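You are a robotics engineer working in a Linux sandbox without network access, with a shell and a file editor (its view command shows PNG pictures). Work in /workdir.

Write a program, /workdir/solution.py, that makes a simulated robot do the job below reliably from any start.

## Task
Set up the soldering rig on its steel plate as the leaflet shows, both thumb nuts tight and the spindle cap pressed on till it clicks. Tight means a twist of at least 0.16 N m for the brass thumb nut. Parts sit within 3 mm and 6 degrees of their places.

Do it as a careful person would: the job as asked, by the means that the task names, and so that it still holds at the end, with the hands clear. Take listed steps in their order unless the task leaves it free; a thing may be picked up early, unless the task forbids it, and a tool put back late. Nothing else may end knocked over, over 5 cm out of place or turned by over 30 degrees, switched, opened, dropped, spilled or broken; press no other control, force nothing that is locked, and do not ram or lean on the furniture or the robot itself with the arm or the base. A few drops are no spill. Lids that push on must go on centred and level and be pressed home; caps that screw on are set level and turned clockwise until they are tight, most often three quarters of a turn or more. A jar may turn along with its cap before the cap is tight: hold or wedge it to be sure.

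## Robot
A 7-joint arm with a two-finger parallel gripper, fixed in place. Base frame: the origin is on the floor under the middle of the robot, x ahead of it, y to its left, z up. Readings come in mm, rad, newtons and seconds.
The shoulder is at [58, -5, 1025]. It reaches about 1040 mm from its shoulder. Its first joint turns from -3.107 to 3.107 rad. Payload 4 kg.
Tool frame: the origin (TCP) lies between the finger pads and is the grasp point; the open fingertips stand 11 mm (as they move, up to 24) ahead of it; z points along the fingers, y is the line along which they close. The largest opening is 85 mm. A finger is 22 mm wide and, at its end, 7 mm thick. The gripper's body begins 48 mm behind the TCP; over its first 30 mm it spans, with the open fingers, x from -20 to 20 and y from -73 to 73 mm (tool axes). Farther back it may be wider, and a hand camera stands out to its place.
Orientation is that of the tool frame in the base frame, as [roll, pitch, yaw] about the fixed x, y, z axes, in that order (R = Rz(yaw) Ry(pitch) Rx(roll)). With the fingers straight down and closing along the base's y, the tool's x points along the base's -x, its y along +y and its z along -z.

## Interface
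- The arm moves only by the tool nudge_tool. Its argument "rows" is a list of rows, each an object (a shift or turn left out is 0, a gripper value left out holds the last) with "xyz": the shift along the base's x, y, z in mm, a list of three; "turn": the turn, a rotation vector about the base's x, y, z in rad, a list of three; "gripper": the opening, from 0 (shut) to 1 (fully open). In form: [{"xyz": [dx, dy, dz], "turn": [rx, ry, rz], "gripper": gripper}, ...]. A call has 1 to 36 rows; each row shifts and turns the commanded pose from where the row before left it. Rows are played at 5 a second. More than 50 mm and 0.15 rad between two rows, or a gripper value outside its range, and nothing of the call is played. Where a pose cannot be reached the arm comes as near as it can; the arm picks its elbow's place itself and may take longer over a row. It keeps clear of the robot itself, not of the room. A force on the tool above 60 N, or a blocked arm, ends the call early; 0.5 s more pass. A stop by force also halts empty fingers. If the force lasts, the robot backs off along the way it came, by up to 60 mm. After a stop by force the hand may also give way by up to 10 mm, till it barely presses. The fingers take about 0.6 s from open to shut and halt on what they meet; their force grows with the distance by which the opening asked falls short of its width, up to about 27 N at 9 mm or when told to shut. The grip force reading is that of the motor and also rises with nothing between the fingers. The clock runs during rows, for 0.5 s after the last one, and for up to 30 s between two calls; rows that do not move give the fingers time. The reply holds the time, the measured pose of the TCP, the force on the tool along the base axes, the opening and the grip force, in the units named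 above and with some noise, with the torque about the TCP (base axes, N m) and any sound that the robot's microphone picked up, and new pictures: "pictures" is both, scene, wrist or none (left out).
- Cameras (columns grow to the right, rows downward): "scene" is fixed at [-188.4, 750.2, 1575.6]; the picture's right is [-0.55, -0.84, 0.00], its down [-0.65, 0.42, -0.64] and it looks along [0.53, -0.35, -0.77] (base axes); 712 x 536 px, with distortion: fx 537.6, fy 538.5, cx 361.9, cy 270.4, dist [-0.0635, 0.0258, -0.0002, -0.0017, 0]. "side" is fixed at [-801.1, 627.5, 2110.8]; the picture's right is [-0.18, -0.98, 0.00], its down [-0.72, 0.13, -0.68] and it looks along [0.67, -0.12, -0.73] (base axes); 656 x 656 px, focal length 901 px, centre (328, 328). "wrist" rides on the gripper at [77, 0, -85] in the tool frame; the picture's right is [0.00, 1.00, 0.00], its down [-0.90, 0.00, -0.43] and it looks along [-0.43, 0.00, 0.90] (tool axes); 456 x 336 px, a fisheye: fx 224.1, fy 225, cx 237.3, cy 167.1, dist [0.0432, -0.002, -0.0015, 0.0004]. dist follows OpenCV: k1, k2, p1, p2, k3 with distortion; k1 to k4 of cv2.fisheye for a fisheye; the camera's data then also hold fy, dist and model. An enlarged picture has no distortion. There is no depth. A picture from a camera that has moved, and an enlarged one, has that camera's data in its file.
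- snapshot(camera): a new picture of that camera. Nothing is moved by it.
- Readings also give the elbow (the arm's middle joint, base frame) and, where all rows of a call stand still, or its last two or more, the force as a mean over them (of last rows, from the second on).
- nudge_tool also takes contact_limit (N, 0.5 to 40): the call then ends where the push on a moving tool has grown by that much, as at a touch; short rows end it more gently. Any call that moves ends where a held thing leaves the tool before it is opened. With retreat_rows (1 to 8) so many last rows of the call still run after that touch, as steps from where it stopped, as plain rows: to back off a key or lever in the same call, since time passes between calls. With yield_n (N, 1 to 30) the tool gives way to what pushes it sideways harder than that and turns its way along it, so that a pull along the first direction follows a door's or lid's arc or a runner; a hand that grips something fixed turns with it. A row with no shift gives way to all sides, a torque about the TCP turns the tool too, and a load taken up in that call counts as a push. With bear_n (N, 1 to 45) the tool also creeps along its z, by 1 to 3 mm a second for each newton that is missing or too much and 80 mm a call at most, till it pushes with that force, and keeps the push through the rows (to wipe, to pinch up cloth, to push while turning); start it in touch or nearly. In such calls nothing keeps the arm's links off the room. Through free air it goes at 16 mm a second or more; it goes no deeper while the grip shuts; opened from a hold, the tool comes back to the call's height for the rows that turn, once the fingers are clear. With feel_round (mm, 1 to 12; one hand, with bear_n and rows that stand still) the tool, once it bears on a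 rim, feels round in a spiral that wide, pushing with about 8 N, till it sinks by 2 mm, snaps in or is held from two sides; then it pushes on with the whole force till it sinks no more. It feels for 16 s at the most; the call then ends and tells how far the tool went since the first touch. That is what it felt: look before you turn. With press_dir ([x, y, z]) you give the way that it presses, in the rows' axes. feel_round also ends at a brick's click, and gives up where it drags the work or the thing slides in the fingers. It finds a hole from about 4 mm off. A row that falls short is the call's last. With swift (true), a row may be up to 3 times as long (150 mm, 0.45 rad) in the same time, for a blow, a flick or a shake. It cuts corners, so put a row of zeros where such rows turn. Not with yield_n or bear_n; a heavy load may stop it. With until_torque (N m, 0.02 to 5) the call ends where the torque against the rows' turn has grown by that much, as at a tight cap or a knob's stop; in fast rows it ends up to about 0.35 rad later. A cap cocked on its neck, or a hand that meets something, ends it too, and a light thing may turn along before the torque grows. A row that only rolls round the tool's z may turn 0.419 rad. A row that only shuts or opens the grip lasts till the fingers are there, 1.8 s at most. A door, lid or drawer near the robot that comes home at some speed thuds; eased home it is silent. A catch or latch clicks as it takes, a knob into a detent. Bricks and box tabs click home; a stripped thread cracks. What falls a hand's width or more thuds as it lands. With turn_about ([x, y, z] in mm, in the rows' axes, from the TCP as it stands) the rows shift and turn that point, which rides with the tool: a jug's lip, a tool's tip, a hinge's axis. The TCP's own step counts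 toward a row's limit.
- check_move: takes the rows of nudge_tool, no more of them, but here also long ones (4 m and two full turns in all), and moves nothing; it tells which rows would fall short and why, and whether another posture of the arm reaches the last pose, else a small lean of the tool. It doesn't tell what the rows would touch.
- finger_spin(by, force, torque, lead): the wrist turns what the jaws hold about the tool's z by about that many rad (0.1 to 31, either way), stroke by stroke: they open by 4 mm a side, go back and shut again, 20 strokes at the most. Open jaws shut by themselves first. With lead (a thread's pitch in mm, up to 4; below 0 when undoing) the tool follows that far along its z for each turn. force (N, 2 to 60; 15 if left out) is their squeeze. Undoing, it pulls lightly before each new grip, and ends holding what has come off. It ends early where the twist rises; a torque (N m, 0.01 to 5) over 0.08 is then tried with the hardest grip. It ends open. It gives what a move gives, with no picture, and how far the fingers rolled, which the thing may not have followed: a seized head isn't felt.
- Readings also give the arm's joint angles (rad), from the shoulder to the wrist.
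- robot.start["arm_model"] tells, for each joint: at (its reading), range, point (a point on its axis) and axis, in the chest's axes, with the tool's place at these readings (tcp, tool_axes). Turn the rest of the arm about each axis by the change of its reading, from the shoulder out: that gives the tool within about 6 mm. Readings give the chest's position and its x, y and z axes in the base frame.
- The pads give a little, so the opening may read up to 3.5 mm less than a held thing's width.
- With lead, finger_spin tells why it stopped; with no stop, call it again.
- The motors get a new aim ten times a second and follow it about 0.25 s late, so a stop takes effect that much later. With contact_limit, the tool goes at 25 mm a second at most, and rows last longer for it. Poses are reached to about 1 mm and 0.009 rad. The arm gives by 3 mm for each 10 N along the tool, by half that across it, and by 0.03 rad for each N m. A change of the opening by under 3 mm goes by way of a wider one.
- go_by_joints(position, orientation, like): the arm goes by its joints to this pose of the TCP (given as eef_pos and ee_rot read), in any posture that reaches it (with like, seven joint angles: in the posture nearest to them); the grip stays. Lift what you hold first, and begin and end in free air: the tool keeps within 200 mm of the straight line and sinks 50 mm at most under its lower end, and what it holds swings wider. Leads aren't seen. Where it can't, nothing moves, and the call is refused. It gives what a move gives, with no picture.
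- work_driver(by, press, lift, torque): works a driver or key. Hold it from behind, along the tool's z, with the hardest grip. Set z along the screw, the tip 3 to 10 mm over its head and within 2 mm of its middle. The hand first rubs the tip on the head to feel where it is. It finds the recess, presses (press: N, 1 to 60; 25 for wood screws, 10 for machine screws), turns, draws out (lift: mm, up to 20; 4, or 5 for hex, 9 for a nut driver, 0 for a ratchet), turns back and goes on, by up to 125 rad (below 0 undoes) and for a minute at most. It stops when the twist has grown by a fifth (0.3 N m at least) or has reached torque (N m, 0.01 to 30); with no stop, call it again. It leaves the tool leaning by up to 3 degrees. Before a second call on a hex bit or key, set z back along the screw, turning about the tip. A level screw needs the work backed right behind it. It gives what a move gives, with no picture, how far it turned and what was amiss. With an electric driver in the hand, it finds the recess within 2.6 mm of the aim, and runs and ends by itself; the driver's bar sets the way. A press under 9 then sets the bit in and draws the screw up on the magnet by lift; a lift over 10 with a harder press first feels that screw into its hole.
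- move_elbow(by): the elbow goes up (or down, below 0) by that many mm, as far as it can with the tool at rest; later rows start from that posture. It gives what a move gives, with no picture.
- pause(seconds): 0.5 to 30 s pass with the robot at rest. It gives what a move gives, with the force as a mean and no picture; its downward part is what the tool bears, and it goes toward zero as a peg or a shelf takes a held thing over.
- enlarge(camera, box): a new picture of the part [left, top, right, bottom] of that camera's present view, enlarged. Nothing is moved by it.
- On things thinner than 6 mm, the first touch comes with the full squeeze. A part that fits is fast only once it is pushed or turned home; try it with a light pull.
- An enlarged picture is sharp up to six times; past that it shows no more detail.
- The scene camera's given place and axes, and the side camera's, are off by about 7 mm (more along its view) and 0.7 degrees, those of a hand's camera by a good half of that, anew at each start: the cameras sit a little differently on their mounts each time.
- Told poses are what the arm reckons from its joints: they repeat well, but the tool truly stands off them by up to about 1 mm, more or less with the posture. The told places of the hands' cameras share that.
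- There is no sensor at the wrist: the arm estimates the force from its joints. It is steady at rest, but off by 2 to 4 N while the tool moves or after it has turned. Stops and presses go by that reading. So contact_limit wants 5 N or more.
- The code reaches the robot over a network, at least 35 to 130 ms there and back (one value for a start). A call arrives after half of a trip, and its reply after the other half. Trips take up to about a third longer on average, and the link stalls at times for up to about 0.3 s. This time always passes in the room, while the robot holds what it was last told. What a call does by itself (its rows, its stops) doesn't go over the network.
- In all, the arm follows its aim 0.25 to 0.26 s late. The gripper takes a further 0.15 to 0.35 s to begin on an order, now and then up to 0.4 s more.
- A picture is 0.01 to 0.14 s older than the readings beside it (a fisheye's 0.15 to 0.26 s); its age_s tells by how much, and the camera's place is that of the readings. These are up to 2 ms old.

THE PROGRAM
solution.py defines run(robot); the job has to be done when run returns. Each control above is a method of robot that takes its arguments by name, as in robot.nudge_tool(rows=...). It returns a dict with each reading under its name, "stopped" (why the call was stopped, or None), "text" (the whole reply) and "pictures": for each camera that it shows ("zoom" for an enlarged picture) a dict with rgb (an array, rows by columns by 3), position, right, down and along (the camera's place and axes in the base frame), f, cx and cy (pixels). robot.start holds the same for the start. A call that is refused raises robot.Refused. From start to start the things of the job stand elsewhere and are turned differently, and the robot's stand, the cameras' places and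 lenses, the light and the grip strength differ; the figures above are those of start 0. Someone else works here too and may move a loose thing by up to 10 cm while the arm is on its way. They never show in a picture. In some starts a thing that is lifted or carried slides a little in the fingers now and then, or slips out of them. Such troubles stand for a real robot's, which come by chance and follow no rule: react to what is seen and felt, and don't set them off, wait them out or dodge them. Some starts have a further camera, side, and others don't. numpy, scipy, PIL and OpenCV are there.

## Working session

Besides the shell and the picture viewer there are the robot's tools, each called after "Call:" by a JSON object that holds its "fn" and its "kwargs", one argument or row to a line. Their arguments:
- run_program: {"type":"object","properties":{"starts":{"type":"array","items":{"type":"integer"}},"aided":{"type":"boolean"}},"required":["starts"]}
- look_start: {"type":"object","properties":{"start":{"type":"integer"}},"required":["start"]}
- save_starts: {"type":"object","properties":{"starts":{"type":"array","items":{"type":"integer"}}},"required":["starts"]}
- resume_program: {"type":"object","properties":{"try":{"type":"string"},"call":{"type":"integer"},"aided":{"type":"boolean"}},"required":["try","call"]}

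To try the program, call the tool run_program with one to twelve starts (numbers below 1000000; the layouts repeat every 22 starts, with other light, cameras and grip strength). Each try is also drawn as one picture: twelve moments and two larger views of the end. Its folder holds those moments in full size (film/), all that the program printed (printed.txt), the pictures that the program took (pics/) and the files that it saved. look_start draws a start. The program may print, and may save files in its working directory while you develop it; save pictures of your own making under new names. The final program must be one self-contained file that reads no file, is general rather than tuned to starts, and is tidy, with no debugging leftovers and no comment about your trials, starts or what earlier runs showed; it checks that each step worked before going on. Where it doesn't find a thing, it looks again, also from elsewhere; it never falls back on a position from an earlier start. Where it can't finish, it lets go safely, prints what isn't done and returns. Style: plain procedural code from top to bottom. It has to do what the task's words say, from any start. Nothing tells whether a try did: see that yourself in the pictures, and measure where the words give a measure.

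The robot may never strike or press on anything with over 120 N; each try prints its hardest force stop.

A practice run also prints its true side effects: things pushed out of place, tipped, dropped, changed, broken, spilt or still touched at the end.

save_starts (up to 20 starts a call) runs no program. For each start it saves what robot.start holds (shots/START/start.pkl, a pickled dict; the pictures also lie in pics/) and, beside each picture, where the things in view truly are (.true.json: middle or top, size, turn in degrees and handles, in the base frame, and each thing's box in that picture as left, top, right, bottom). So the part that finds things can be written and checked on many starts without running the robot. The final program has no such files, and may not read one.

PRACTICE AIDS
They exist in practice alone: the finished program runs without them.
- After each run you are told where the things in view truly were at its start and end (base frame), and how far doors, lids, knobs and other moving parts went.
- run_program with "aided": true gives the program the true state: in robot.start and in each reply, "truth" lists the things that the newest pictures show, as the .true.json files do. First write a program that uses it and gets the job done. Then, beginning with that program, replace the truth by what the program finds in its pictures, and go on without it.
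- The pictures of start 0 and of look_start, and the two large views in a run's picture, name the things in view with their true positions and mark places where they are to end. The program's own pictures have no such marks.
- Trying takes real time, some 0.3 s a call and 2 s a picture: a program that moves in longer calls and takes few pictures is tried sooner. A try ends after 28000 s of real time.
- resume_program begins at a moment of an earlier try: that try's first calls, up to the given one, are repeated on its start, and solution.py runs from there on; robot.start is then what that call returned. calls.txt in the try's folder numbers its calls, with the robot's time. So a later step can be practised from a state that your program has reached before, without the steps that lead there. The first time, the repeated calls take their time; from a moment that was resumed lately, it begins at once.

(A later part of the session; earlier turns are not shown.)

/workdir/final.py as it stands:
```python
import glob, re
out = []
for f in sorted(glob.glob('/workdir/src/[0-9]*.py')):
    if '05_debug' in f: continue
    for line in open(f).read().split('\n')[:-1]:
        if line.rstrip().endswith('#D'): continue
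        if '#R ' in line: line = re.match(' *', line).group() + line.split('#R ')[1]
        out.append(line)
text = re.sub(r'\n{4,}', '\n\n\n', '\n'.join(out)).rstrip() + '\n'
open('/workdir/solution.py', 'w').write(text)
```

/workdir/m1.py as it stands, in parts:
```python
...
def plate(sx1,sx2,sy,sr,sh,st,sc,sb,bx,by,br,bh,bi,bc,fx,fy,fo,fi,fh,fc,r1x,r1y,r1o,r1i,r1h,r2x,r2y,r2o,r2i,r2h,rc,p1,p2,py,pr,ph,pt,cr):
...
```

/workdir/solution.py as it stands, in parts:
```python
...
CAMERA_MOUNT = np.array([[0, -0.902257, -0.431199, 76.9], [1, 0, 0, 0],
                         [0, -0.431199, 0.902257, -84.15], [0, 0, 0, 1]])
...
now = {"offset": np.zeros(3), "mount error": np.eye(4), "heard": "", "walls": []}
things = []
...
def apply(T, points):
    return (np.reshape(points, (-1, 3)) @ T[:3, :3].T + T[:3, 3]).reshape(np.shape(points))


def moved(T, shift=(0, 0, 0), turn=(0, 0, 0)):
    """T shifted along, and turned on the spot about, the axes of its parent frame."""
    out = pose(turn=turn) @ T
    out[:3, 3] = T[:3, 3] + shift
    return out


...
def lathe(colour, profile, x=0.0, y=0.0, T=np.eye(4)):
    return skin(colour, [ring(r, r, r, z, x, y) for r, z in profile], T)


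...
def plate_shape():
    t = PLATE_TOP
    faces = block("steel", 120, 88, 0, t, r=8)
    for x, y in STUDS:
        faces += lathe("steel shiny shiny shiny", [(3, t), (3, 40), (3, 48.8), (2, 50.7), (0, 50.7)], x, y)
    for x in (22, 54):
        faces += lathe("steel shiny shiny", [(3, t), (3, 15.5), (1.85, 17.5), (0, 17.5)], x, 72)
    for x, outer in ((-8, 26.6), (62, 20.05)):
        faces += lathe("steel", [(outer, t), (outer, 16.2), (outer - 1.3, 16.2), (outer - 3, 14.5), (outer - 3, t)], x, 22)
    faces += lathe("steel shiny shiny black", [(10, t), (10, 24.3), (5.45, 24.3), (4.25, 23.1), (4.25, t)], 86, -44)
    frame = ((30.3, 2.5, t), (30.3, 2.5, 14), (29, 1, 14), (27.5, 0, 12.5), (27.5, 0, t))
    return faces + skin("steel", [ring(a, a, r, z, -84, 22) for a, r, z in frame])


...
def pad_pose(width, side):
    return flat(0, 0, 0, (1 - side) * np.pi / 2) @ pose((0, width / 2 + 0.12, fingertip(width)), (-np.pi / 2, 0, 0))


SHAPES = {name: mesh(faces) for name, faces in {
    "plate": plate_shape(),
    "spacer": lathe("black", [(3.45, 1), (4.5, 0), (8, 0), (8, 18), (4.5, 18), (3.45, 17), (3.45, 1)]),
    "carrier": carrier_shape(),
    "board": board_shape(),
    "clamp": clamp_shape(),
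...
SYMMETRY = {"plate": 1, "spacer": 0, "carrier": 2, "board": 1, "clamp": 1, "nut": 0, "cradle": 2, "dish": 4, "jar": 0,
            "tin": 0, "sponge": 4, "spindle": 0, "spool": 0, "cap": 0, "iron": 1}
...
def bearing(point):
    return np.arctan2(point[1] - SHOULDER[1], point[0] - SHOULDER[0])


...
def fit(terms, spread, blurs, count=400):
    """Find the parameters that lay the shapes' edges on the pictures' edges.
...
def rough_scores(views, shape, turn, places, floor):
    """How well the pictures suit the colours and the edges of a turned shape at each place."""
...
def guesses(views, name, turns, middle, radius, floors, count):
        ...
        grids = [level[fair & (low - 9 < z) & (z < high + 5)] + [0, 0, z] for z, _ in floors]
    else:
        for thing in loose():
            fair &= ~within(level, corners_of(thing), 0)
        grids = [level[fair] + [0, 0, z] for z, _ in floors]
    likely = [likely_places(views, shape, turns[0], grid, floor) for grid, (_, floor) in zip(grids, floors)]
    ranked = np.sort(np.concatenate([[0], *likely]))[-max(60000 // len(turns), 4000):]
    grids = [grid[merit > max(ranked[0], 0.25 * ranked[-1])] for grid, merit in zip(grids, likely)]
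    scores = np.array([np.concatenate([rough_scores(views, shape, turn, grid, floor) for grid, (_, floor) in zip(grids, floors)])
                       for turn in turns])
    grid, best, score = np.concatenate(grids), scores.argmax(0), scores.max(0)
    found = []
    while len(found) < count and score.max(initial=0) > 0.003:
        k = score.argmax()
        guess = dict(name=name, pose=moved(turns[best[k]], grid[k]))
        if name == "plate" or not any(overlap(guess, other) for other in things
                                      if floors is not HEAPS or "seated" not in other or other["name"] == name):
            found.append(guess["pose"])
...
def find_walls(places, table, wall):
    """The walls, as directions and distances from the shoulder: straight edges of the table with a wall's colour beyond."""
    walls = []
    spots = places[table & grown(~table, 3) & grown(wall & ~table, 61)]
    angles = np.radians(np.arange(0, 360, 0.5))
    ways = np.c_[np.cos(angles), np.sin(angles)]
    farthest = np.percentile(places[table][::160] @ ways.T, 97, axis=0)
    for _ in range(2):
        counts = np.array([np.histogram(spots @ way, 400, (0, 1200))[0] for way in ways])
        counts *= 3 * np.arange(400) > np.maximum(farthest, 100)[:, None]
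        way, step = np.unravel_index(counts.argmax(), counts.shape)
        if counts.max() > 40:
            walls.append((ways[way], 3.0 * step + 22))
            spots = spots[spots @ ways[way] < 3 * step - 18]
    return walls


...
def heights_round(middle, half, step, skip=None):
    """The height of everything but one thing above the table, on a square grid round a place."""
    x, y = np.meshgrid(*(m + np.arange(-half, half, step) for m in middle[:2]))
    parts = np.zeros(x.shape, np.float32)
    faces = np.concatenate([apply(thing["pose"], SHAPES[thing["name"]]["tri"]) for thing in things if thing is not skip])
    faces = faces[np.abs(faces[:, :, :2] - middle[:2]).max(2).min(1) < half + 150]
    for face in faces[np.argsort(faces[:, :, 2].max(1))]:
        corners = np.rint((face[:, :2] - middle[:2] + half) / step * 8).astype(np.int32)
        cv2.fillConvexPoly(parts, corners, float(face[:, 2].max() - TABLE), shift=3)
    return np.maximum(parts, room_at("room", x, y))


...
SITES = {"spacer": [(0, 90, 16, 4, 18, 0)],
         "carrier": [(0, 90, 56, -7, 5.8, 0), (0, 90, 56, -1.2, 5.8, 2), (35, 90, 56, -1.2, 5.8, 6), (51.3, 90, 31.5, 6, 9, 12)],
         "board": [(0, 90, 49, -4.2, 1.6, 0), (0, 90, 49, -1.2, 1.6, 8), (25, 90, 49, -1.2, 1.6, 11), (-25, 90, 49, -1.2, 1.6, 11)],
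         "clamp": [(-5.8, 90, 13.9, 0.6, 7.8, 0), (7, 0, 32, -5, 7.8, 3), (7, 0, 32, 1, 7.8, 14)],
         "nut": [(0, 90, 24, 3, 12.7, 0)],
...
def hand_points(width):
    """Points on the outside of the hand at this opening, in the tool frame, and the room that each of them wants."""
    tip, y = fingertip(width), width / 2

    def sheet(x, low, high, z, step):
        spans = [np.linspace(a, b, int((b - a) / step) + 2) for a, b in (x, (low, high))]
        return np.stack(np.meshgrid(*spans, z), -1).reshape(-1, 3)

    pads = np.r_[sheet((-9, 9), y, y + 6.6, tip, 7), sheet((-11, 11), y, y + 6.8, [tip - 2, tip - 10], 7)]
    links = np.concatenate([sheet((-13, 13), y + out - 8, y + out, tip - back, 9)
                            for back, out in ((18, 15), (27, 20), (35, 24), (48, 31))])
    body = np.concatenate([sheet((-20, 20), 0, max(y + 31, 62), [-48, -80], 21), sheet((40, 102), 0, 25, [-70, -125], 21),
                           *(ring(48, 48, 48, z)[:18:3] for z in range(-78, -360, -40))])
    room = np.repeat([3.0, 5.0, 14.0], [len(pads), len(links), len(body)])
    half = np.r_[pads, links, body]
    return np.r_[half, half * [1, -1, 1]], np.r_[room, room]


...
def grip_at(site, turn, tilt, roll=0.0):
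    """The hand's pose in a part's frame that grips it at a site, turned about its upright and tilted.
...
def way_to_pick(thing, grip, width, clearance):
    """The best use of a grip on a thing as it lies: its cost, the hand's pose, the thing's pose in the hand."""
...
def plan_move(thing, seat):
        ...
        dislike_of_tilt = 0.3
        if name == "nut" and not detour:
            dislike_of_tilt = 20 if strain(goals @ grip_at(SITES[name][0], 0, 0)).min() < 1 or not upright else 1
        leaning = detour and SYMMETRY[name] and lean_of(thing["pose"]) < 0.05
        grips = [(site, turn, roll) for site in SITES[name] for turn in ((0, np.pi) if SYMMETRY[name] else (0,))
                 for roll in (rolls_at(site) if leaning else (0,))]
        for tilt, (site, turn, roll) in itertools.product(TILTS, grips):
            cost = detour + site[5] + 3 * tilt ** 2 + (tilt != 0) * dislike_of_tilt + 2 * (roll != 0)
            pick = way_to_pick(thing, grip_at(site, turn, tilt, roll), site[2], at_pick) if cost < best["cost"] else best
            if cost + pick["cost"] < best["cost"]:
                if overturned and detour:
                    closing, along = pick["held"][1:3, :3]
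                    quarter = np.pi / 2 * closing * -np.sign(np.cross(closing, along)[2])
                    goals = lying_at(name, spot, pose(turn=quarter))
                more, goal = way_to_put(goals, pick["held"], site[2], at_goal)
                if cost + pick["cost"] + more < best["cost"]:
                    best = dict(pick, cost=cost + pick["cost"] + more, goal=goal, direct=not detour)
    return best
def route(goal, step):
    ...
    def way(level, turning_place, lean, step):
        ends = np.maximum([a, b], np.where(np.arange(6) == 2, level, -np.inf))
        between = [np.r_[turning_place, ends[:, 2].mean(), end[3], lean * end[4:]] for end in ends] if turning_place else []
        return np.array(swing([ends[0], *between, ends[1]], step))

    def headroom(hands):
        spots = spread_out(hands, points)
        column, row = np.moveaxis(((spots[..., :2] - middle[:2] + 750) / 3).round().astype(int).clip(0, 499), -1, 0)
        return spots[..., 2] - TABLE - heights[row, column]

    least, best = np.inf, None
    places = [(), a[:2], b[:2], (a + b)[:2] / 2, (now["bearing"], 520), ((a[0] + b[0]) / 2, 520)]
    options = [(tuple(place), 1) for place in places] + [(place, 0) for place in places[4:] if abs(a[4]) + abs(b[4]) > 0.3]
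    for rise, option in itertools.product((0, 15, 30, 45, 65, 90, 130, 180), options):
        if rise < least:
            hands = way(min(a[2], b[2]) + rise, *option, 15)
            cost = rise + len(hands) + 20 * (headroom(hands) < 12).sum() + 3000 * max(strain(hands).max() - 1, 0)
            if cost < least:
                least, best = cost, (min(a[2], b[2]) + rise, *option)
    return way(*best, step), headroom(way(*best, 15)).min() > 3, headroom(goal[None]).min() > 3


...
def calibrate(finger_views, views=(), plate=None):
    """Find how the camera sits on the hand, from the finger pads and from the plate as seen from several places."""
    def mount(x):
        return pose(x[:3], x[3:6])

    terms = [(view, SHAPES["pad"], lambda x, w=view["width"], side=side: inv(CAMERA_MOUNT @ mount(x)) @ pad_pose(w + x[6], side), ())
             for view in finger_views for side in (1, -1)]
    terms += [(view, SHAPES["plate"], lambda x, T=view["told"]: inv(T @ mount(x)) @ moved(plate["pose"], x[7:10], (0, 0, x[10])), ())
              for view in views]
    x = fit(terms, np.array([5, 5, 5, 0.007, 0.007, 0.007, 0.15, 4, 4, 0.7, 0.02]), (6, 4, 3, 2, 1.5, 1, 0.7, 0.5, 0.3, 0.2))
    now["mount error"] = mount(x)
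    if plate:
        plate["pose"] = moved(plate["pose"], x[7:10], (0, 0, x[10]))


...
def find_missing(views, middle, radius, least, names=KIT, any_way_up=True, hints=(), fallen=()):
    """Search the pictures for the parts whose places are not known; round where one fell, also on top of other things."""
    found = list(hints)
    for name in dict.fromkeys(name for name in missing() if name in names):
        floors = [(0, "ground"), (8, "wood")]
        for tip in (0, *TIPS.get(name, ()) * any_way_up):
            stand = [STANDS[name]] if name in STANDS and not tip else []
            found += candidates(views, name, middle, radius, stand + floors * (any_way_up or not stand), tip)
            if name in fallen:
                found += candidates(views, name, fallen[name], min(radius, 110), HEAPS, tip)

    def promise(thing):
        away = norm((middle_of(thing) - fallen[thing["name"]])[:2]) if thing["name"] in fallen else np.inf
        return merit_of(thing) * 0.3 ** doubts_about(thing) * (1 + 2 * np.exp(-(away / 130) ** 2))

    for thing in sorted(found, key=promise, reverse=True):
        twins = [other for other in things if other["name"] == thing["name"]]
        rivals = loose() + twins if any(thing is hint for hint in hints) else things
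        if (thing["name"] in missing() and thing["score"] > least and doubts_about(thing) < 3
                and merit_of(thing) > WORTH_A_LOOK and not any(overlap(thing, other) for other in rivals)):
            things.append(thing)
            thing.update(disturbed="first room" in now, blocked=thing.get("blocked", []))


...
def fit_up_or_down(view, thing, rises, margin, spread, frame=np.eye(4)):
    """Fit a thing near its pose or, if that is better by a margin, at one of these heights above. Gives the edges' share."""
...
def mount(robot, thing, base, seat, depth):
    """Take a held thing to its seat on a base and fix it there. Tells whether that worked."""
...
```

```bash
cd /workdir; sed -n 1345,1826p solution.py
```

```text
    now.update(bearing=bearing(middle), refuted=[], stands=[], fallen={}, surveys=0, lens=robot.start["pictures"]["wrist"])
    for aside in ASIDES:
        views = survey(robot, aside)
        now["white"] = np.median([table_colour(view["rgb"]) for view in views], 0)
        finger_views = look_at_fingers(robot)
        calibrate(finger_views)
        plate = best_plate(views, middle, 300)
        if plate:
            calibrate(finger_views, views, plate)
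            if agreement(views, plate) > PLAUSIBLE:
                things.append(plate)
                map_room(views)
                find_missing(views, plate["pose"][:3, 3], 560, PLAUSIBLE, any_way_up=False)
                now["stands"] = [corners_of(thing) for thing in loose() if thing["name"] in STANDS]
                map_room(views)
                if missing():
                    find_missing(views, plate["pose"][:3, 3], 560, WORTH_A_LOOK)
                    map_room(views)
                now["first room"] = now["room"]
                return True
    return False


def rig_support(views):
    """The share of the rig's edges that the pictures confirm."""
    shares, counts = np.transpose([
        support(view, SHAPES[thing["name"]], camera(view) @ thing["pose"], covers(view, [thing]), 0.7)
        for view in views for thing in rig()])
    return shares @ counts / (counts.sum() + 20)


def look_round(robot, hints=()):
    """Survey the table again: follow the plate if it was moved, and search for the parts that are not where they were."""
    now["surveys"] += 1
    views = survey(robot, ASIDES[now["surveys"] % len(ASIDES)])
    refine(views, rig(), (3, 3, 0.3, 0, 0, 0.02), COARSE)
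    if rig_support(views) < 0.3:
        plate = best_plate(views, things[0]["pose"][:3, 3], 150)
        if plate and plate["score"] > agreement(views, things[0]):
            change = plate["pose"] @ inv(things[0]["pose"])
            for thing in rig():
                thing["pose"] = change @ thing["pose"]
    for thing in loose():
        refine(views, [thing], play_of(thing, 1), COARSE[2:])
        in_view = any(in_picture(view, project(view, apply(camera(view), middle_of(thing))), 10) for view in views)
        if in_view and agreement(views, thing) < WORTH_A_LOOK:
            forget(thing)
    for thing in hints:
        refine(views, [thing], play_of(thing, 1), COARSE[2:])
        fit_aslant(views, thing)
        thing["score"] = score_of(views, thing)
    find_missing(views, things[0]["pose"][:3, 3], 600, WORTH_A_LOOK, hints=hints, fallen=now["fallen"])
    map_room(views)


# ---------------------------------------------------------------- picking up and putting down

def look_at(robot, thing, margin):
    return look(robot, (corners_of(thing) + margin * ring(1, 1, 1, 0)[::4, None]).reshape(-1, 3))


def top_of(thing):
    return corners_of(thing)[:, 2].max()


def lift(robot, rise):
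    return play(robot, straight(now["hand"], moved(now["hand"], (0, 0, rise)), 12), rest=2)


def easiest(poses, dislike):
    """The best of these poses for the empty hand, or None if none of them is easy."""
    costs = trouble(poses, now["width"], 0, clearance_near(poses[:, :3, 3].mean(0)))
    return poses[(costs + dislike).argmin()] if costs.min() < EASY else None


def beside(hover):
    """A pose above and beside this one, for a second view."""
    poses = np.array([moved(hover, 70 * way + [0, 0, 50]) for way in ring(1, 1, 1, 0)[::3]])
    side = easiest(poses, -np.abs((poses - hover)[:, :3, 3] @ hover[:3, 1]) / 70)
    return moved(hover, (0, 0, 40)) if side is None else side


def viewpoint(thing):
    """A pose above a thing from which to look at it, or None."""
    spot = middle_of(thing)
    leans = [(heading, 0) for heading in np.arange(-12, 0) * np.pi / 6] + [(-np.pi, 0.35), (-np.pi, 0.7)]
    poses = np.array([stance(bearing(spot), distance_out(spot) - (85 + rise) * tilt,
                             max(top_of(thing), TABLE + 50) + rise, heading, tilt)
                      for rise in (45, 90, 150) for heading, tilt in leans])
    turns = np.array([norm(turn_between(now["hand"], T)) for T in poses])
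    return easiest(poses, poses[:, 2, 2] + poses[:, 2, 3] / 20 + 0.1 * turns)


def fit_aslant(views, thing):
    """Let a thing lean, and lie higher or lower, if that suits the pictures much better."""
    before = thing["pose"], agreement(views, thing)
    refine(views, [thing], (3, 3, 5, 0.15, 0.15, 0.1 * (SYMMETRY[thing["name"]] > 0)), (6, 4, 3) + FINE)
    if agreement(views, thing) < 1.25 * before[1] + 0.02:
        thing["pose"] = before[0]


def borne_out(view, thing, T=None):
    """The share of a thing's edges that a picture confirms, at its pose or another."""
    T = thing["pose"] if T is None else T
    return support(view, SHAPES[thing["name"]], camera(view) @ T, covers(view, [thing]))[0]


def fit_up_or_down(view, thing, rises, margin, spread, frame=np.eye(4)):
    """Fit a thing near its pose or, if that is better by a margin, at one of these heights above. Gives the edges' share."""
    other = max((moved(thing["pose"], (0, 0, rise)) for rise in rises), key=lambda T: borne_out(view, thing, T))
    trials = []
    for start, doubt in ((thing["pose"], 0), (other, margin)):
        thing["pose"] = start
        refine([view], [thing], spread, FINE[2:], frame)
        trials.append((borne_out(view, thing) - doubt, thing["pose"]))
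    share, thing["pose"] = max(trials, key=lambda trial: trial[0])
    return share


def inspect(robot, thing, hover):
    """Look closely at a thing from two sides, ending above it. Tells whether it lies as it was thought to."""
    name, before, views = thing["name"], thing["pose"], []
    for goal in (beside(hover), hover):
        arrived = travel(robot, goal)
        views.append(look_at(robot, thing, 14))
    refine(views, [thing], play_of(thing, 3), (4, 3) + FINE)
    if thing["disturbed"]:
        fit_aslant(views, thing)
    refine(views[1:], [thing], play_of(thing, 1) * np.array([1, 1, 0.1, 0.2, 0.2, 1]), FINE[2:])
    if not SYMMETRY[name]:
        thing["pose"] = moved(before, (thing["pose"] - before)[:3, 3], np.cross(before[:3, 2], thing["pose"][:3, 2]))
    score = score_of(views[1:], thing)
    unsure = "checked" not in thing and (lean_of(thing["pose"]) > 0.2 or thing["disturbed"] and score < 0.3)
    thing["checked"] = True
    if unsure or score < (0.3 if name in SMALL else PLAUSIBLE):
        forget(thing)
        views[1] = look_at(robot, thing, 45)
        thing["score"] = 1.2 * score_of(views, thing)
        find_missing(views, before[:3, 3], 50, 0.1, [name], hints=[thing] * int(score > 0.1),
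                     fallen={name: middle_of(thing)} if thing["disturbed"] else {})
        if things[-1] is not thing:
            if things[-1]["name"] == name and overlap(things[-1], thing):
                things[-1].update(checked=True, blocked=thing["blocked"])
            else:
                now["refuted"].append(thing)
            return False
    return arrived and close_to(before, thing["pose"], 5, 0.06)


def check(robot, thing):
    """Look closely at a thing from well above it. Tells whether it lies as it was thought to."""
    hover = viewpoint(thing)
    as_thought = hover is None or inspect(robot, thing, hover)
    thing["checked"] = True
    return as_thought


def refute(thing):
    forget(thing)
    now["refuted"].append(thing)


def take_stock(robot):
    """Look closely at the doubtful finds, and again for what is missing, so that the hand knows what to keep clear of."""
    for _ in range(16):
        doubtful = [thing for thing in loose() if merit_of(thing) < SURE and "checked" not in thing]
        if doubtful:
            check(robot, doubtful[0])
        elif missing() and now["surveys"] < 3:
            look_round(robot)
        else:
            return


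def disturb(thing):
    """Mark a thing as one that may now lie in any way."""
    thing["disturbed"] = True
    thing.pop("checked", None)
    thing.pop("seated", None)


def grip(robot, thing, plan, hand):
    """Go down to a thing and grip it; for a thin one, as deep as what it lies on allows. Tells whether it is held."""
    above, deepest = now["hand"], SITES[thing["name"]][0][3]
    spare = np.clip(lowest(inv(plan["held"]), plan["width"]) - deepest, 0, 3) * (deepest < 0)
    play(robot, straight(above, moved(hand, (0, 0, above[2, 3] - hand[2, 3] - 15))), rest=1)
    play(robot, straight(now["hand"], moved(hand, (0, 0, -spare)), 3), contact_limit=8)
    if now["hand"][2, 3] < hand[2, 3] + 2.5:
        play(robot, [dict(gripper=0)], rest=2)
        if -4.5 < now["width"] - plan["width"] < 2.5:
            shift = (inv(now["hand"]) @ hand @ plan["held"] - plan["held"])[:3, 3] * [1, 0, 1]
            thing.update(held=moved(plan["held"], shift), gripped=moved(plan["held"], shift), width=now["width"])
            return True
        set_opening(robot, plan["width"] + 2 * plan["gap"])
    lift(robot, above[2, 3] - now["hand"][2, 3])
    disturb(thing)
    thing["blocked"].append(hand)
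    return False


def in_fingers(thing):
    return now["width"] > thing["width"] - 4


def still_held(robot, thing):
    """Check that a thing is still in the hand, and find how it lies there: as gripped, slid down, or turned."""
    play(robot, [], rest=2)
    if not in_fingers(thing):
        print(f"The {thing['name']} has slipped out of the fingers.")
        now["fallen"][thing["name"]] = middle_of(thing)
        forget(thing)
        return False
    view = look_at(robot, thing, 10)
    thing["pose"] = gripped = now["hand"] @ thing["gripped"]
    share = fit_up_or_down(view, thing, -np.arange(1.5, 9), 0.05, (0.5, 0.1, 0.25, 0.005, 0.02, 0.005), now["hand"])
    if share < 0.62:
        straight_pose, thing["pose"] = thing["pose"], gripped
        refine([view], [thing], (5, 0.1, 5, 0.005, 0.3, 0.005), (6, 4, 3) + FINE, now["hand"])
        if borne_out(view, thing) < share + 0.2:
            thing["pose"] = straight_pose
    thing["held"] = inv(now["hand"]) @ thing["pose"]
    return True


def carry(robot, thing, goal):
    """Take a held thing to a pose. Tells whether it is still in the hand."""
    for _ in range(3):
        travel(robot, goal @ inv(thing["held"]))
        if not still_held(robot, thing):
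            return False
        if close_to(thing["pose"], goal, 3, 0.05):
            break
    return True


def find_rig(robot, spot):
    """Find the plate and what stands on it anew, from where the hand is. Tells whether it is there."""
    view = look(robot, spot + ring(100, 100, 100, 0))
    before = things[0]["pose"]
    level = flat(*before[:2, 3], TABLE, yaw_of(before)) @ inv(before)
    for thing in rig():
        thing["pose"] = level @ thing["pose"]
    refine([view], rig(), (2, 2, 0.5, 0.001, 0.001, 0.003), FINE)
    return rig_support([view]) > 0.25


def lower(robot, thing, goal, depth):
    """Bring a held thing from above to a pose, by feel for the last part. Tells whether it went in."""
    hand = goal @ inv(thing["held"])
    slide = np.clip((hand - goal @ inv(thing["gripped"]))[2, 3], 0, 9)
    near_enough = 3.5 if thing["name"] in ("board", "sponge") else 1.5
    for rise in (depth + 6, depth + 2.5):
        play(robot, straight(now["hand"], moved(hand, (0, 0, rise))), rest=1)
    play(robot, straight(now["hand"], moved(hand, (0, 0, -1.5 - slide)), 2.5), contact_limit=9)
    short, before = now["hand"][2, 3] - hand[2, 3], np.inf
    while near_enough < short < before - 1.5 and in_fingers(thing):
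        play(robot, [], rest=10, bear_n=10, feel_round=2.5, press_dir=[0, 0, -1])
        short, before = now["hand"][2, 3] - hand[2, 3], short
    return in_fingers(thing) and short < max(near_enough, min(depth - 2.5, 5))


def let_go(robot, thing):
    set_opening(robot, thing["width"] + 7)
    del thing["held"]
    lift(robot, top_of(thing) - lowest(now["hand"], now["width"]) + 25)


def set_aside(robot, thing, goal=None):
    """Put a held thing down on a free spot of the table."""
    if goal is None:
        spot = free_spot(thing)
        turn = np.eye(4) if lean_of(thing["pose"]) < 0.2 else thing["pose"]
        goals = lying_at(thing["name"], spot, turn)
        _, goal = way_to_put(goals, thing["held"], thing["width"], clearance_near(spot, thing))
    if carry(robot, thing, moved(goal, (0, 0, 20))):
        hand = goal @ inv(thing["held"])
        play(robot, straight(now["hand"], moved(hand, (0, 0, 8))), rest=1)
        play(robot, straight(now["hand"], moved(hand, (0, 0, -1)), 1.5), contact_limit=6)
        let_go(robot, thing)
        thing["pose"] = moved(goal, (0, 0, TABLE - apply(goal, SHAPES[thing["name"]]["corners"])[:, 2].min()))
        thing["set aside"] = True


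# ---------------------------------------------------------------- the job

# The leaflet's steps: the part, what it goes on, its seat there, and from how high above that it is guided.
STEPS = [("spacer", "plate", flat(*STUDS[0], 10), 41), ("spacer", "plate", flat(*STUDS[1], 10), 41),
         ("carrier", "plate", flat(-38, -48, 28), 23),
         ("board", "carrier", flat(0, 0, 5.8), 4),
         ("clamp", "plate", flat(*STUDS[0], 33.8), 17), ("clamp", "plate", flat(*STUDS[1], 33.8, np.pi), 17),
         ("nut", "plate", flat(*STUDS[0], 42.6), 4), ("nut", "plate", flat(*STUDS[1], 42.6), 4),
         ("cradle", "plate", flat(38, 72, 10), 8), ("dish", "plate", flat(-84, 22, 10), 4),
         ("jar", "plate", flat(62, 22, 10), 7), ("tin", "plate", flat(-8, 22, 10), 7),
         ("sponge", "plate", flat(-84, 22, 13.3), 10),
         ("spindle", "plate", flat(86, -44, 14.1), 11),
         ("spool", "spindle", flat(0, 0, 13.4), 41),
         ("cap", "spindle", flat(0, 0, 46.1), 5),
         ("iron", "plate", flat(2.8, 72, 35.9, np.pi), 12)]


def spin_tight(robot):
    """Run a held nut down its stud with an upright hand, and try it again a little harder. Tells whether it is tight."""
    turned = 0
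    for _ in range(6):
        reply = note(robot.finger_spin(by=20, lead=1, torque=0.24, force=15))
        turned += reply["fingers rolled"]
        if reply["stopped"] and (turned > 35 or reply["fingers rolled"] < 5):
            note(robot.finger_spin(by=4, torque=0.29, force=15))
            return True
    return False


def stroke_tight(robot, thing):
    """Run a held nut down its stud with a leaning hand, in strokes about the stud, until the fingers slip on it.

    Tells whether it is tight, as shown by the twist that lets go whenever the fingers open.
    """
    axis, hand = flat(*thing["pose"][:2, 3], 0), now["hand"]
    hands = np.array([axis @ flat(0, 0, 0, 0.08 * k) @ inv(axis) @ hand for k in range(14, -15, -1)])
    blocked = np.r_[True, trouble(hands, thing["width"], 4, clearance_near(hand[:3, 3], thing)) > 4, True]
    hands = hands[min(14 - np.argmax(blocked[14::-1]), 12):max(15 + np.argmax(blocked[16:]), 17)]
    turned, twists = 0.0, []
    while turned < 95:
        first = np.argmin([norm(turn_between(now["hand"], T)) for T in hands])
        sunk = np.minimum(turned + 0.08 * np.arange(len(hands) - first), 32) / (2 * np.pi)
        play(robot, rows_along([moved(T, (0, 0, -depth)) for T, depth in zip(hands[first:], sunk)]), rest=4)
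        turned += 0.08 * (len(sunk) - 1)
        twist = now["torque"][2]
        set_opening(robot, thing["width"] + 8)
        twists.append(twist - now["torque"][2])
        if turned > 64 and np.mean(twists[-9:]) > 0.035:
            return True
        play(robot, rows_along([now["hand"], *(moved(T, (0, 0, -sunk[-1])) for T in hands[-2::-1])]), rest=1)
        play(robot, straight(now["hand"], moved(hands[0], (0, 0, -sunk[-1]))), rest=1)
        play(robot, [dict(gripper=0)], rest=1)
    return False


def tighten(robot, thing):
    return spin_tight(robot) if now["hand"][2, 2] < -np.cos(0.05) else stroke_tight(robot, thing)


def press_home(robot):
    """Press the held cap down until it clicks. Tells whether it did."""
    for limit in (15, 22, 30):
        if "snap" not in now["heard"]:
            play(robot, straight(now["hand"], moved(now["hand"], (0, 0, -7 - 0.5 * limit)), 1), contact_limit=limit)
    return "snap" in now["heard"]


def sits_right(robot, thing):
    """Look at a thing that was just put on its seat. Tells whether it is there."""
    find_rig(robot, thing["pose"][:3, 3])
    before, view = thing["pose"], look_at(robot, thing, 10)
    fit_up_or_down(view, thing, np.arange(4, 13, 1.5), 0.12, (1, 1, 0.3, 0.01, 0.01, 0.03 * (SYMMETRY[thing["name"]] > 0)))
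    level = moved(before, (thing["pose"] - before)[:3, 3] * [1, 1, 0], turn_between(before, thing["pose"]) * [0, 0, 1])
    fit_aslant([view], thing)
    seen = agreement([view], thing) > 0.07 and close_to(before, thing["pose"], 3, 0.06)
    if seen:
        thing["pose"] = level
    return seen


def fix(robot, thing, target):
    """Tighten or press home a held thing that is on its seat, let go of it and check it. Tells whether all is well."""
    now["heard"] = ""
    name = thing["name"]
    fast = tighten(robot, thing) if name == "nut" else press_home(robot) if name == "cap" else True
    let_go(robot, thing)
    thing.update(pose=min(alike(name, target), key=lambda T: norm(turn_between(T, thing["pose"]))), seated=True)
    if sits_right(robot, thing) and fast:
        return True
    print(f"The {name} may not sit right; it is looked at again.")
    disturb(thing)
    return False


def mount(robot, thing, base, seat, depth):
    """Take a held thing to its seat on a base and fix it there. Tells whether that worked."""
    name = thing["name"]
    for _ in range(3):
        goals = alike(name, moved(base["pose"] @ seat, (0, 0, DROPS.get(name, 0))))
        cost, goal = way_to_put(goals, thing["held"], thing["width"], clearance_near(goals[0, :3, 3], thing), slack=2)
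        if cost > 1.4 * HOPELESS:
            break
        relative = inv(base["pose"]) @ goal
        if not carry(robot, thing, moved(goal, (0, 0, depth + 12))):
            return False
        if not find_rig(robot, goal[:3, 3]):
            look_round(robot)
            continue
        if lower(robot, thing, base["pose"] @ relative, depth):
            return fix(robot, thing, base["pose"] @ seat)
        lift(robot, depth + 12)
    set_aside(robot, thing)
    return False


def on_seat(thing, target, height):
    """Whether a thing stands on its seat, or at most so high above it."""
    offset = (thing["pose"] - target)[:3, 3]
    return (norm(offset[:2]) < 2.5 and -3 < offset[2] < height
            and min(norm(turn_between(T, thing["pose"])) for T in alike(thing["name"], target)) < 0.07)


def do_step(robot, name, base_name, seat, depth):
    """Carry out one step of the leaflet, trying anew where something goes wrong. Tells whether it is done."""
    base = next(thing for thing in rig() if thing["name"] == base_name)
    if base_name == "carrier":
        base["pose"] = min(alike("carrier", base["pose"]), key=lambda T: norm(turn_between(T, things[0]["pose"])))
    searches = lifts = 0
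    for _ in range(24):
        target = base["pose"] @ seat
        choice = [thing for thing in loose() if thing["name"] == name]
        if searches > 6 or lifts > 6:
            break
        if not choice or (name in missing() and searches < lifts):
            print(f"The {name} is not where it was; the table is searched.")
            searches += 1
            look_round(robot, [dict(name=name, pose=target)] if lifts else [])
            continue
        thing = min(choice, key=lambda thing: lean_of(thing["pose"]) - 9 * (norm((thing["pose"] - target)[:2, 3]) < 20))
        if thing["disturbed"] and "checked" not in thing:
            check(robot, thing)
            continue
        if name not in ("nut", "cap") and "checked" in thing and on_seat(thing, target, 2):
            thing["seated"] = True
            return True
        before, plan = thing["pose"], plan_move(thing, target)
        if plan["cost"] > HOPELESS:
            if check(robot, thing):
                refute(thing)
            continue
        set_opening(robot, plan["width"] + 2 * plan["gap"])
        rise = top_of(thing) - lowest(plan["hand"], plan["width"]) + 20
        hover = moved(plan["hand"], (0, 0, rise))
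        if not inspect(robot, thing, hover):
            thing["blocked"] += [hover] * (not close_to(now["hand"], hover, 6, 0.05))
            continue
        started = name in ("nut", "cap") and on_seat(thing, target, 6)
        if not grip(robot, thing, plan, thing["pose"] @ inv(before) @ plan["hand"]):
            continue
        if started:
            if fix(robot, thing, target):
                return True
            continue
        lift(robot, rise)
        lifts += 1
        if still_held(robot, thing):
            if not plan["direct"]:
                set_aside(robot, thing, plan["goal"])
            elif mount(robot, thing, base, seat, depth):
                return True
    return False


def stand_clear(robot):
    """Put down whatever is still in the hand, and take the hand up and away."""
    for thing in things:
        if "held" in thing:
            depth = corners_of(thing)[:, 2].min() - TABLE + 2
            play(robot, straight(now["hand"], moved(now["hand"], (0, 0, -depth)), 4), contact_limit=7)
            let_go(robot, thing)
    if "room" in now:
        travel(robot, stance(now["bearing"], 520, SURVEY_HEIGHT, -np.pi / 2))


def run(robot):
    done = 0
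    note(robot.start)
    try:
        if get_bearings(robot):
            take_stock(robot)
            while done < len(STEPS) and do_step(robot, *STEPS[done]):
                print(f"Step {done + 1}: the {STEPS[done][0]} is in place.")
                done += 1
    except Exception as error:
        print("Cannot go on:", error)
    if done < len(STEPS):
        print("Not done:", ", ".join(step[0] for step in STEPS[done:]))
    with suppress(robot.Refused):
        stand_clear(robot)
```

```bash
cd /workdir; cp solution.py /tmp/before_wrap.py; cp -r src src_v5; cat > wrap.py <<'EOF'
import glob
files = {f: open(f).read() for f in glob.glob('/workdir/src/[0-9]*.py')}
def rep(old, new):
    hits = [f for f, t in files.items() if old in t]
    assert len(hits) == 1 and files[hits[0]].count(old) == 1, (old, hits)
    files[hits[0]] = files[hits[0]].replace(old, new)
rep('''        faces += lathe("steel", [(outer, t), (outer, 16.2), (outer - 1.3, 16.2), (outer - 3, 14.5), (outer - 3, t)], x, 22)''',
    '''        faces += lathe("steel", [(outer, t), (outer, 16.2), (outer - 1.3, 16.2), (outer - 3, 14.5), (outer - 3, t)],
                       x, 22)''')
rep('''    scores = np.array([np.concatenate([rough_scores(views, shape, turn, grid, floor) for grid, (_, floor) in zip(grids, floors)])
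                       for turn in turns])''',
    '''    scores = np.array([np.concatenate([rough_scores(views, shape, turn, grid, floor)
                                       for grid, (_, floor) in zip(grids, floors)]) for turn in turns])''')
rep('''The walls, as directions and distances from the shoulder: straight edges of the table with a wall's colour beyond.''',
    '''The walls, as directions and distances from the shoulder: straight table edges with a wall's colour beyond.''')
rep('''    faces = np.concatenate([apply(thing["pose"], SHAPES[thing["name"]]["tri"]) for thing in things if thing is not skip])''',
    '''    faces = np.concatenate([apply(thing["pose"], SHAPES[thing["name"]]["tri"])
                            for thing in things if thing is not skip])''')
rep('''(35, 90, 56, -1.2, 5.8, 6), (51.3, 90, 31.5, 6, 9, 12)],''', '''(35, 90, 56, -1.2, 5.8, 6),
                     (51.3, 90, 31.5, 6, 9, 12)],''')
rep('''(25, 90, 49, -1.2, 1.6, 11), (-25, 90, 49, -1.2, 1.6, 11)],''', '''(25, 90, 49, -1.2, 1.6, 11),
                   (-25, 90, 49, -1.2, 1.6, 11)],''')
rep('''[-48, -80], 21), sheet((40, 102), 0, 25, [-70, -125], 21),''', '''[-48, -80], 21),
                           sheet((40, 102), 0, 25, [-70, -125], 21),''')
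rep('''            pick = way_to_pick(thing, grip_at(site, turn, tilt, roll), site[2], at_pick) if cost < best["cost"] else best
''', '''            if cost >= best["cost"]:
                continue
            pick = way_to_pick(thing, grip_at(site, turn, tilt, roll), site[2], at_pick)
''')
rep('''        between = [np.r_[turning_place, ends[:, 2].mean(), end[3], lean * end[4:]] for end in ends] if turning_place else []''',
    '''        between = [np.r_[turning_place, ends[:, 2].mean(), end[3], lean * end[4:]] for end in ends if turning_place]''')
rep('''    options = [(tuple(place), 1) for place in places] + [(place, 0) for place in places[4:] if abs(a[4]) + abs(b[4]) > 0.3]''',
    '''    options = [(tuple(place), 1) for place in places]
    options += [(place, 0) for place in places[4:] if abs(a[4]) + abs(b[4]) > 0.3]''')
rep('''    terms = [(view, SHAPES["pad"], lambda x, w=view["width"], side=side: inv(CAMERA_MOUNT @ mount(x)) @ pad_pose(w + x[6], side), ())
             for view in finger_views for side in (1, -1)]
    terms += [(view, SHAPES["plate"], lambda x, T=view["told"]: inv(T @ mount(x)) @ moved(plate["pose"], x[7:10], (0, 0, x[10])), ())
              for view in views]
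    x = fit(terms, np.array([5, 5, 5, 0.007, 0.007, 0.007, 0.15, 4, 4, 0.7, 0.02]), (6, 4, 3, 2, 1.5, 1, 0.7, 0.5, 0.3, 0.2))
''', '''    def pad_seen(view, side, x):
        return inv(CAMERA_MOUNT @ mount(x)) @ pad_pose(view["width"] + x[6], side)

    def plate_seen(view, x):
        return inv(view["told"] @ mount(x)) @ moved(plate["pose"], x[7:10], (0, 0, x[10]))

    terms = [(view, SHAPES["pad"], functools.partial(pad_seen, view, side), ())
             for view in finger_views for side in (1, -1)]
    terms += [(view, SHAPES["plate"], functools.partial(plate_seen, view), ()) for view in views]
    spread = np.array([5, 5, 5, 0.007, 0.007, 0.007, 0.15, 4, 4, 0.7, 0.02])
    x = fit(terms, spread, (6, 4, 3, 2, 1.5, 1, 0.7, 0.5, 0.3, 0.2))
''')
rep('''Search the pictures for the parts whose places are not known; round where one fell, also on top of other things.''',
    '''Search the pictures for the parts whose places are not known; where one fell, also on top of other things.''')
rep('''    now.update(bearing=bearing(middle), refuted=[], stands=[], fallen={}, surveys=0, lens=robot.start["pictures"]["wrist"])''',
    '''    now.update(bearing=bearing(middle), lens=robot.start["pictures"]["wrist"],
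               refuted=[], stands=[], fallen={}, surveys=0)''')
rep('''Survey the table again: follow the plate if it was moved, and search for the parts that are not where they were.''',
    '''Survey the table again: follow the plate if it was moved, and search for parts that are not where they were.''')
rep('''Fit a thing near its pose or, if that is better by a margin, at one of these heights above. Gives the edges' share.''',
    '''Fit a thing near its pose or, if better by a margin, at one of these heights above. Gives the edges' share.''')
rep('''Look closely at the doubtful finds, and again for what is missing, so that the hand knows what to keep clear of.''',
    '''Look closely at the doubtful finds, and again for what is missing, to know what the hand must keep clear of.''')
rep('''Run a held nut down its stud with an upright hand, and try it again a little harder. Tells whether it is tight.''',
    '''Run a held nut down its stud with an upright hand, then try it a little harder. Tells whether it is tight.''')
rep('''    fit_up_or_down(view, thing, np.arange(4, 13, 1.5), 0.12, (1, 1, 0.3, 0.01, 0.01, 0.03 * (SYMMETRY[thing["name"]] > 0)))''',
    '''    spread = 1, 1, 0.3, 0.01, 0.01, 0.03 * (SYMMETRY[thing["name"]] > 0)
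    fit_up_or_down(view, thing, np.arange(4, 13, 1.5), 0.12, spread)''')
for f, t in files.items(): open(f, 'w').write(t)
EOF
python3 wrap.py && python3 final.py && python3 -m py_compile solution.py && awk 'length>120 {print FNR": "length}' solution.py; diff /tmp/before_wrap.py solution.py | head -130
```

```text
158c158,159
<         faces += lathe("steel", [(outer, t), (outer, 16.2), (outer - 1.3, 16.2), (outer - 3, 14.5), (outer - 3, t)], x, 22)
---
>         faces += lathe("steel", [(outer, t), (outer, 16.2), (outer - 1.3, 16.2), (outer - 3, 14.5), (outer - 3, t)],
>                        x, 22)
680,681c681,682
<     scores = np.array([np.concatenate([rough_scores(views, shape, turn, grid, floor) for grid, (_, floor) in zip(grids, floors)])
<                        for turn in turns])
---
>     scores = np.array([np.concatenate([rough_scores(views, shape, turn, grid, floor)
>                                        for grid, (_, floor) in zip(grids, floors)]) for turn in turns])
811c812
<     """The walls, as directions and distances from the shoulder: straight edges of the table with a wall's colour beyond."""
---
>     """The walls, as directions and distances from the shoulder: straight table edges with a wall's colour beyond."""
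878c879,880
<     faces = np.concatenate([apply(thing["pose"], SHAPES[thing["name"]]["tri"]) for thing in things if thing is not skip])
---
>     faces = np.concatenate([apply(thing["pose"], SHAPES[thing["name"]]["tri"])
>                             for thing in things if thing is not skip])
913,914c915,918
<          "carrier": [(0, 90, 56, -7, 5.8, 0), (0, 90, 56, -1.2, 5.8, 2), (35, 90, 56, -1.2, 5.8, 6), (51.3, 90, 31.5, 6, 9, 12)],
<          "board": [(0, 90, 49, -4.2, 1.6, 0), (0, 90, 49, -1.2, 1.6, 8), (25, 90, 49, -1.2, 1.6, 11), (-25, 90, 49, -1.2, 1.6, 11)],
---
>          "carrier": [(0, 90, 56, -7, 5.8, 0), (0, 90, 56, -1.2, 5.8, 2), (35, 90, 56, -1.2, 5.8, 6),
>                      (51.3, 90, 31.5, 6, 9, 12)],
>          "board": [(0, 90, 49, -4.2, 1.6, 0), (0, 90, 49, -1.2, 1.6, 8), (25, 90, 49, -1.2, 1.6, 11),
>                    (-25, 90, 49, -1.2, 1.6, 11)],
950c954,955
<     body = np.concatenate([sheet((-20, 20), 0, max(y + 31, 62), [-48, -80], 21), sheet((40, 102), 0, 25, [-70, -125], 21),
---
>     body = np.concatenate([sheet((-20, 20), 0, max(y + 31, 62), [-48, -80], 21),
>                            sheet((40, 102), 0, 25, [-70, -125], 21),
1081c1086,1088
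<             pick = way_to_pick(thing, grip_at(site, turn, tilt, roll), site[2], at_pick) if cost < best["cost"] else best
---
>             if cost >= best["cost"]:
>                 continue
>             pick = way_to_pick(thing, grip_at(site, turn, tilt, roll), site[2], at_pick)
1108c1115
<         between = [np.r_[turning_place, ends[:, 2].mean(), end[3], lean * end[4:]] for end in ends] if turning_place else []
---
>         between = [np.r_[turning_place, ends[:, 2].mean(), end[3], lean * end[4:]] for end in ends if turning_place]
1118c1125,1126
<     options = [(tuple(place), 1) for place in places] + [(place, 0) for place in places[4:] if abs(a[4]) + abs(b[4]) > 0.3]
---
>     options = [(tuple(place), 1) for place in places]
>     options += [(place, 0) for place in places[4:] if abs(a[4]) + abs(b[4]) > 0.3]
1205c1213,1219
<     terms = [(view, SHAPES["pad"], lambda x, w=view["width"], side=side: inv(CAMERA_MOUNT @ mount(x)) @ pad_pose(w + x[6], side), ())
---
>     def pad_seen(view, side, x):
>         return inv(CAMERA_MOUNT @ mount(x)) @ pad_pose(view["width"] + x[6], side)
> 
>     def plate_seen(view, x):
>         return inv(view["told"] @ mount(x)) @ moved(plate["pose"], x[7:10], (0, 0, x[10]))
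> 
>     terms = [(view, SHAPES["pad"], functools.partial(pad_seen, view, side), ())
1207,1209c1221,1223
<     terms += [(view, SHAPES["plate"], lambda x, T=view["told"]: inv(T @ mount(x)) @ moved(plate["pose"], x[7:10], (0, 0, x[10])), ())
<               for view in views]
<     x = fit(terms, np.array([5, 5, 5, 0.007, 0.007, 0.007, 0.15, 4, 4, 0.7, 0.02]), (6, 4, 3, 2, 1.5, 1, 0.7, 0.5, 0.3, 0.2))
---
>     terms += [(view, SHAPES["plate"], functools.partial(plate_seen, view), ()) for view in views]
>     spread = np.array([5, 5, 5, 0.007, 0.007, 0.007, 0.15, 4, 4, 0.7, 0.02])
>     x = fit(terms, spread, (6, 4, 3, 2, 1.5, 1, 0.7, 0.5, 0.3, 0.2))
1313c1327
<     """Search the pictures for the parts whose places are not known; round where one fell, also on top of other things."""
---
>     """Search the pictures for the parts whose places are not known; where one fell, also on top of other things."""
1345c1359,1360
<     now.update(bearing=bearing(middle), refuted=[], stands=[], fallen={}, surveys=0, lens=robot.start["pictures"]["wrist"])
---
>     now.update(bearing=bearing(middle), lens=robot.start["pictures"]["wrist"],
>                refuted=[], stands=[], fallen={}, surveys=0)
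1377c1392
<     """Survey the table again: follow the plate if it was moved, and search for the parts that are not where they were."""
---
>     """Survey the table again: follow the plate if it was moved, and search for parts that are not where they were."""
1453c1468
<     """Fit a thing near its pose or, if that is better by a margin, at one of these heights above. Gives the edges' share."""
---
>     """Fit a thing near its pose or, if better by a margin, at one of these heights above. Gives the edges' share."""
1508c1523
<     """Look closely at the doubtful finds, and again for what is missing, so that the hand knows what to keep clear of."""
---
>     """Look closely at the doubtful finds, and again for what is missing, to know what the hand must keep clear of."""
1646c1661
<     """Run a held nut down its stud with an upright hand, and try it again a little harder. Tells whether it is tight."""
---
>     """Run a held nut down its stud with an upright hand, then try it a little harder. Tells whether it is tight."""
1699c1714,1715
<     fit_up_or_down(view, thing, np.arange(4, 13, 1.5), 0.12, (1, 1, 0.3, 0.01, 0.01, 0.03 * (SYMMETRY[thing["name"]] > 0)))
---
>     spread = 1, 1, 0.3, 0.01, 0.01, 0.03 * (SYMMETRY[thing["name"]] > 0)
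>     fit_up_or_down(view, thing, np.arange(4, 13, 1.5), 0.12, spread)
```

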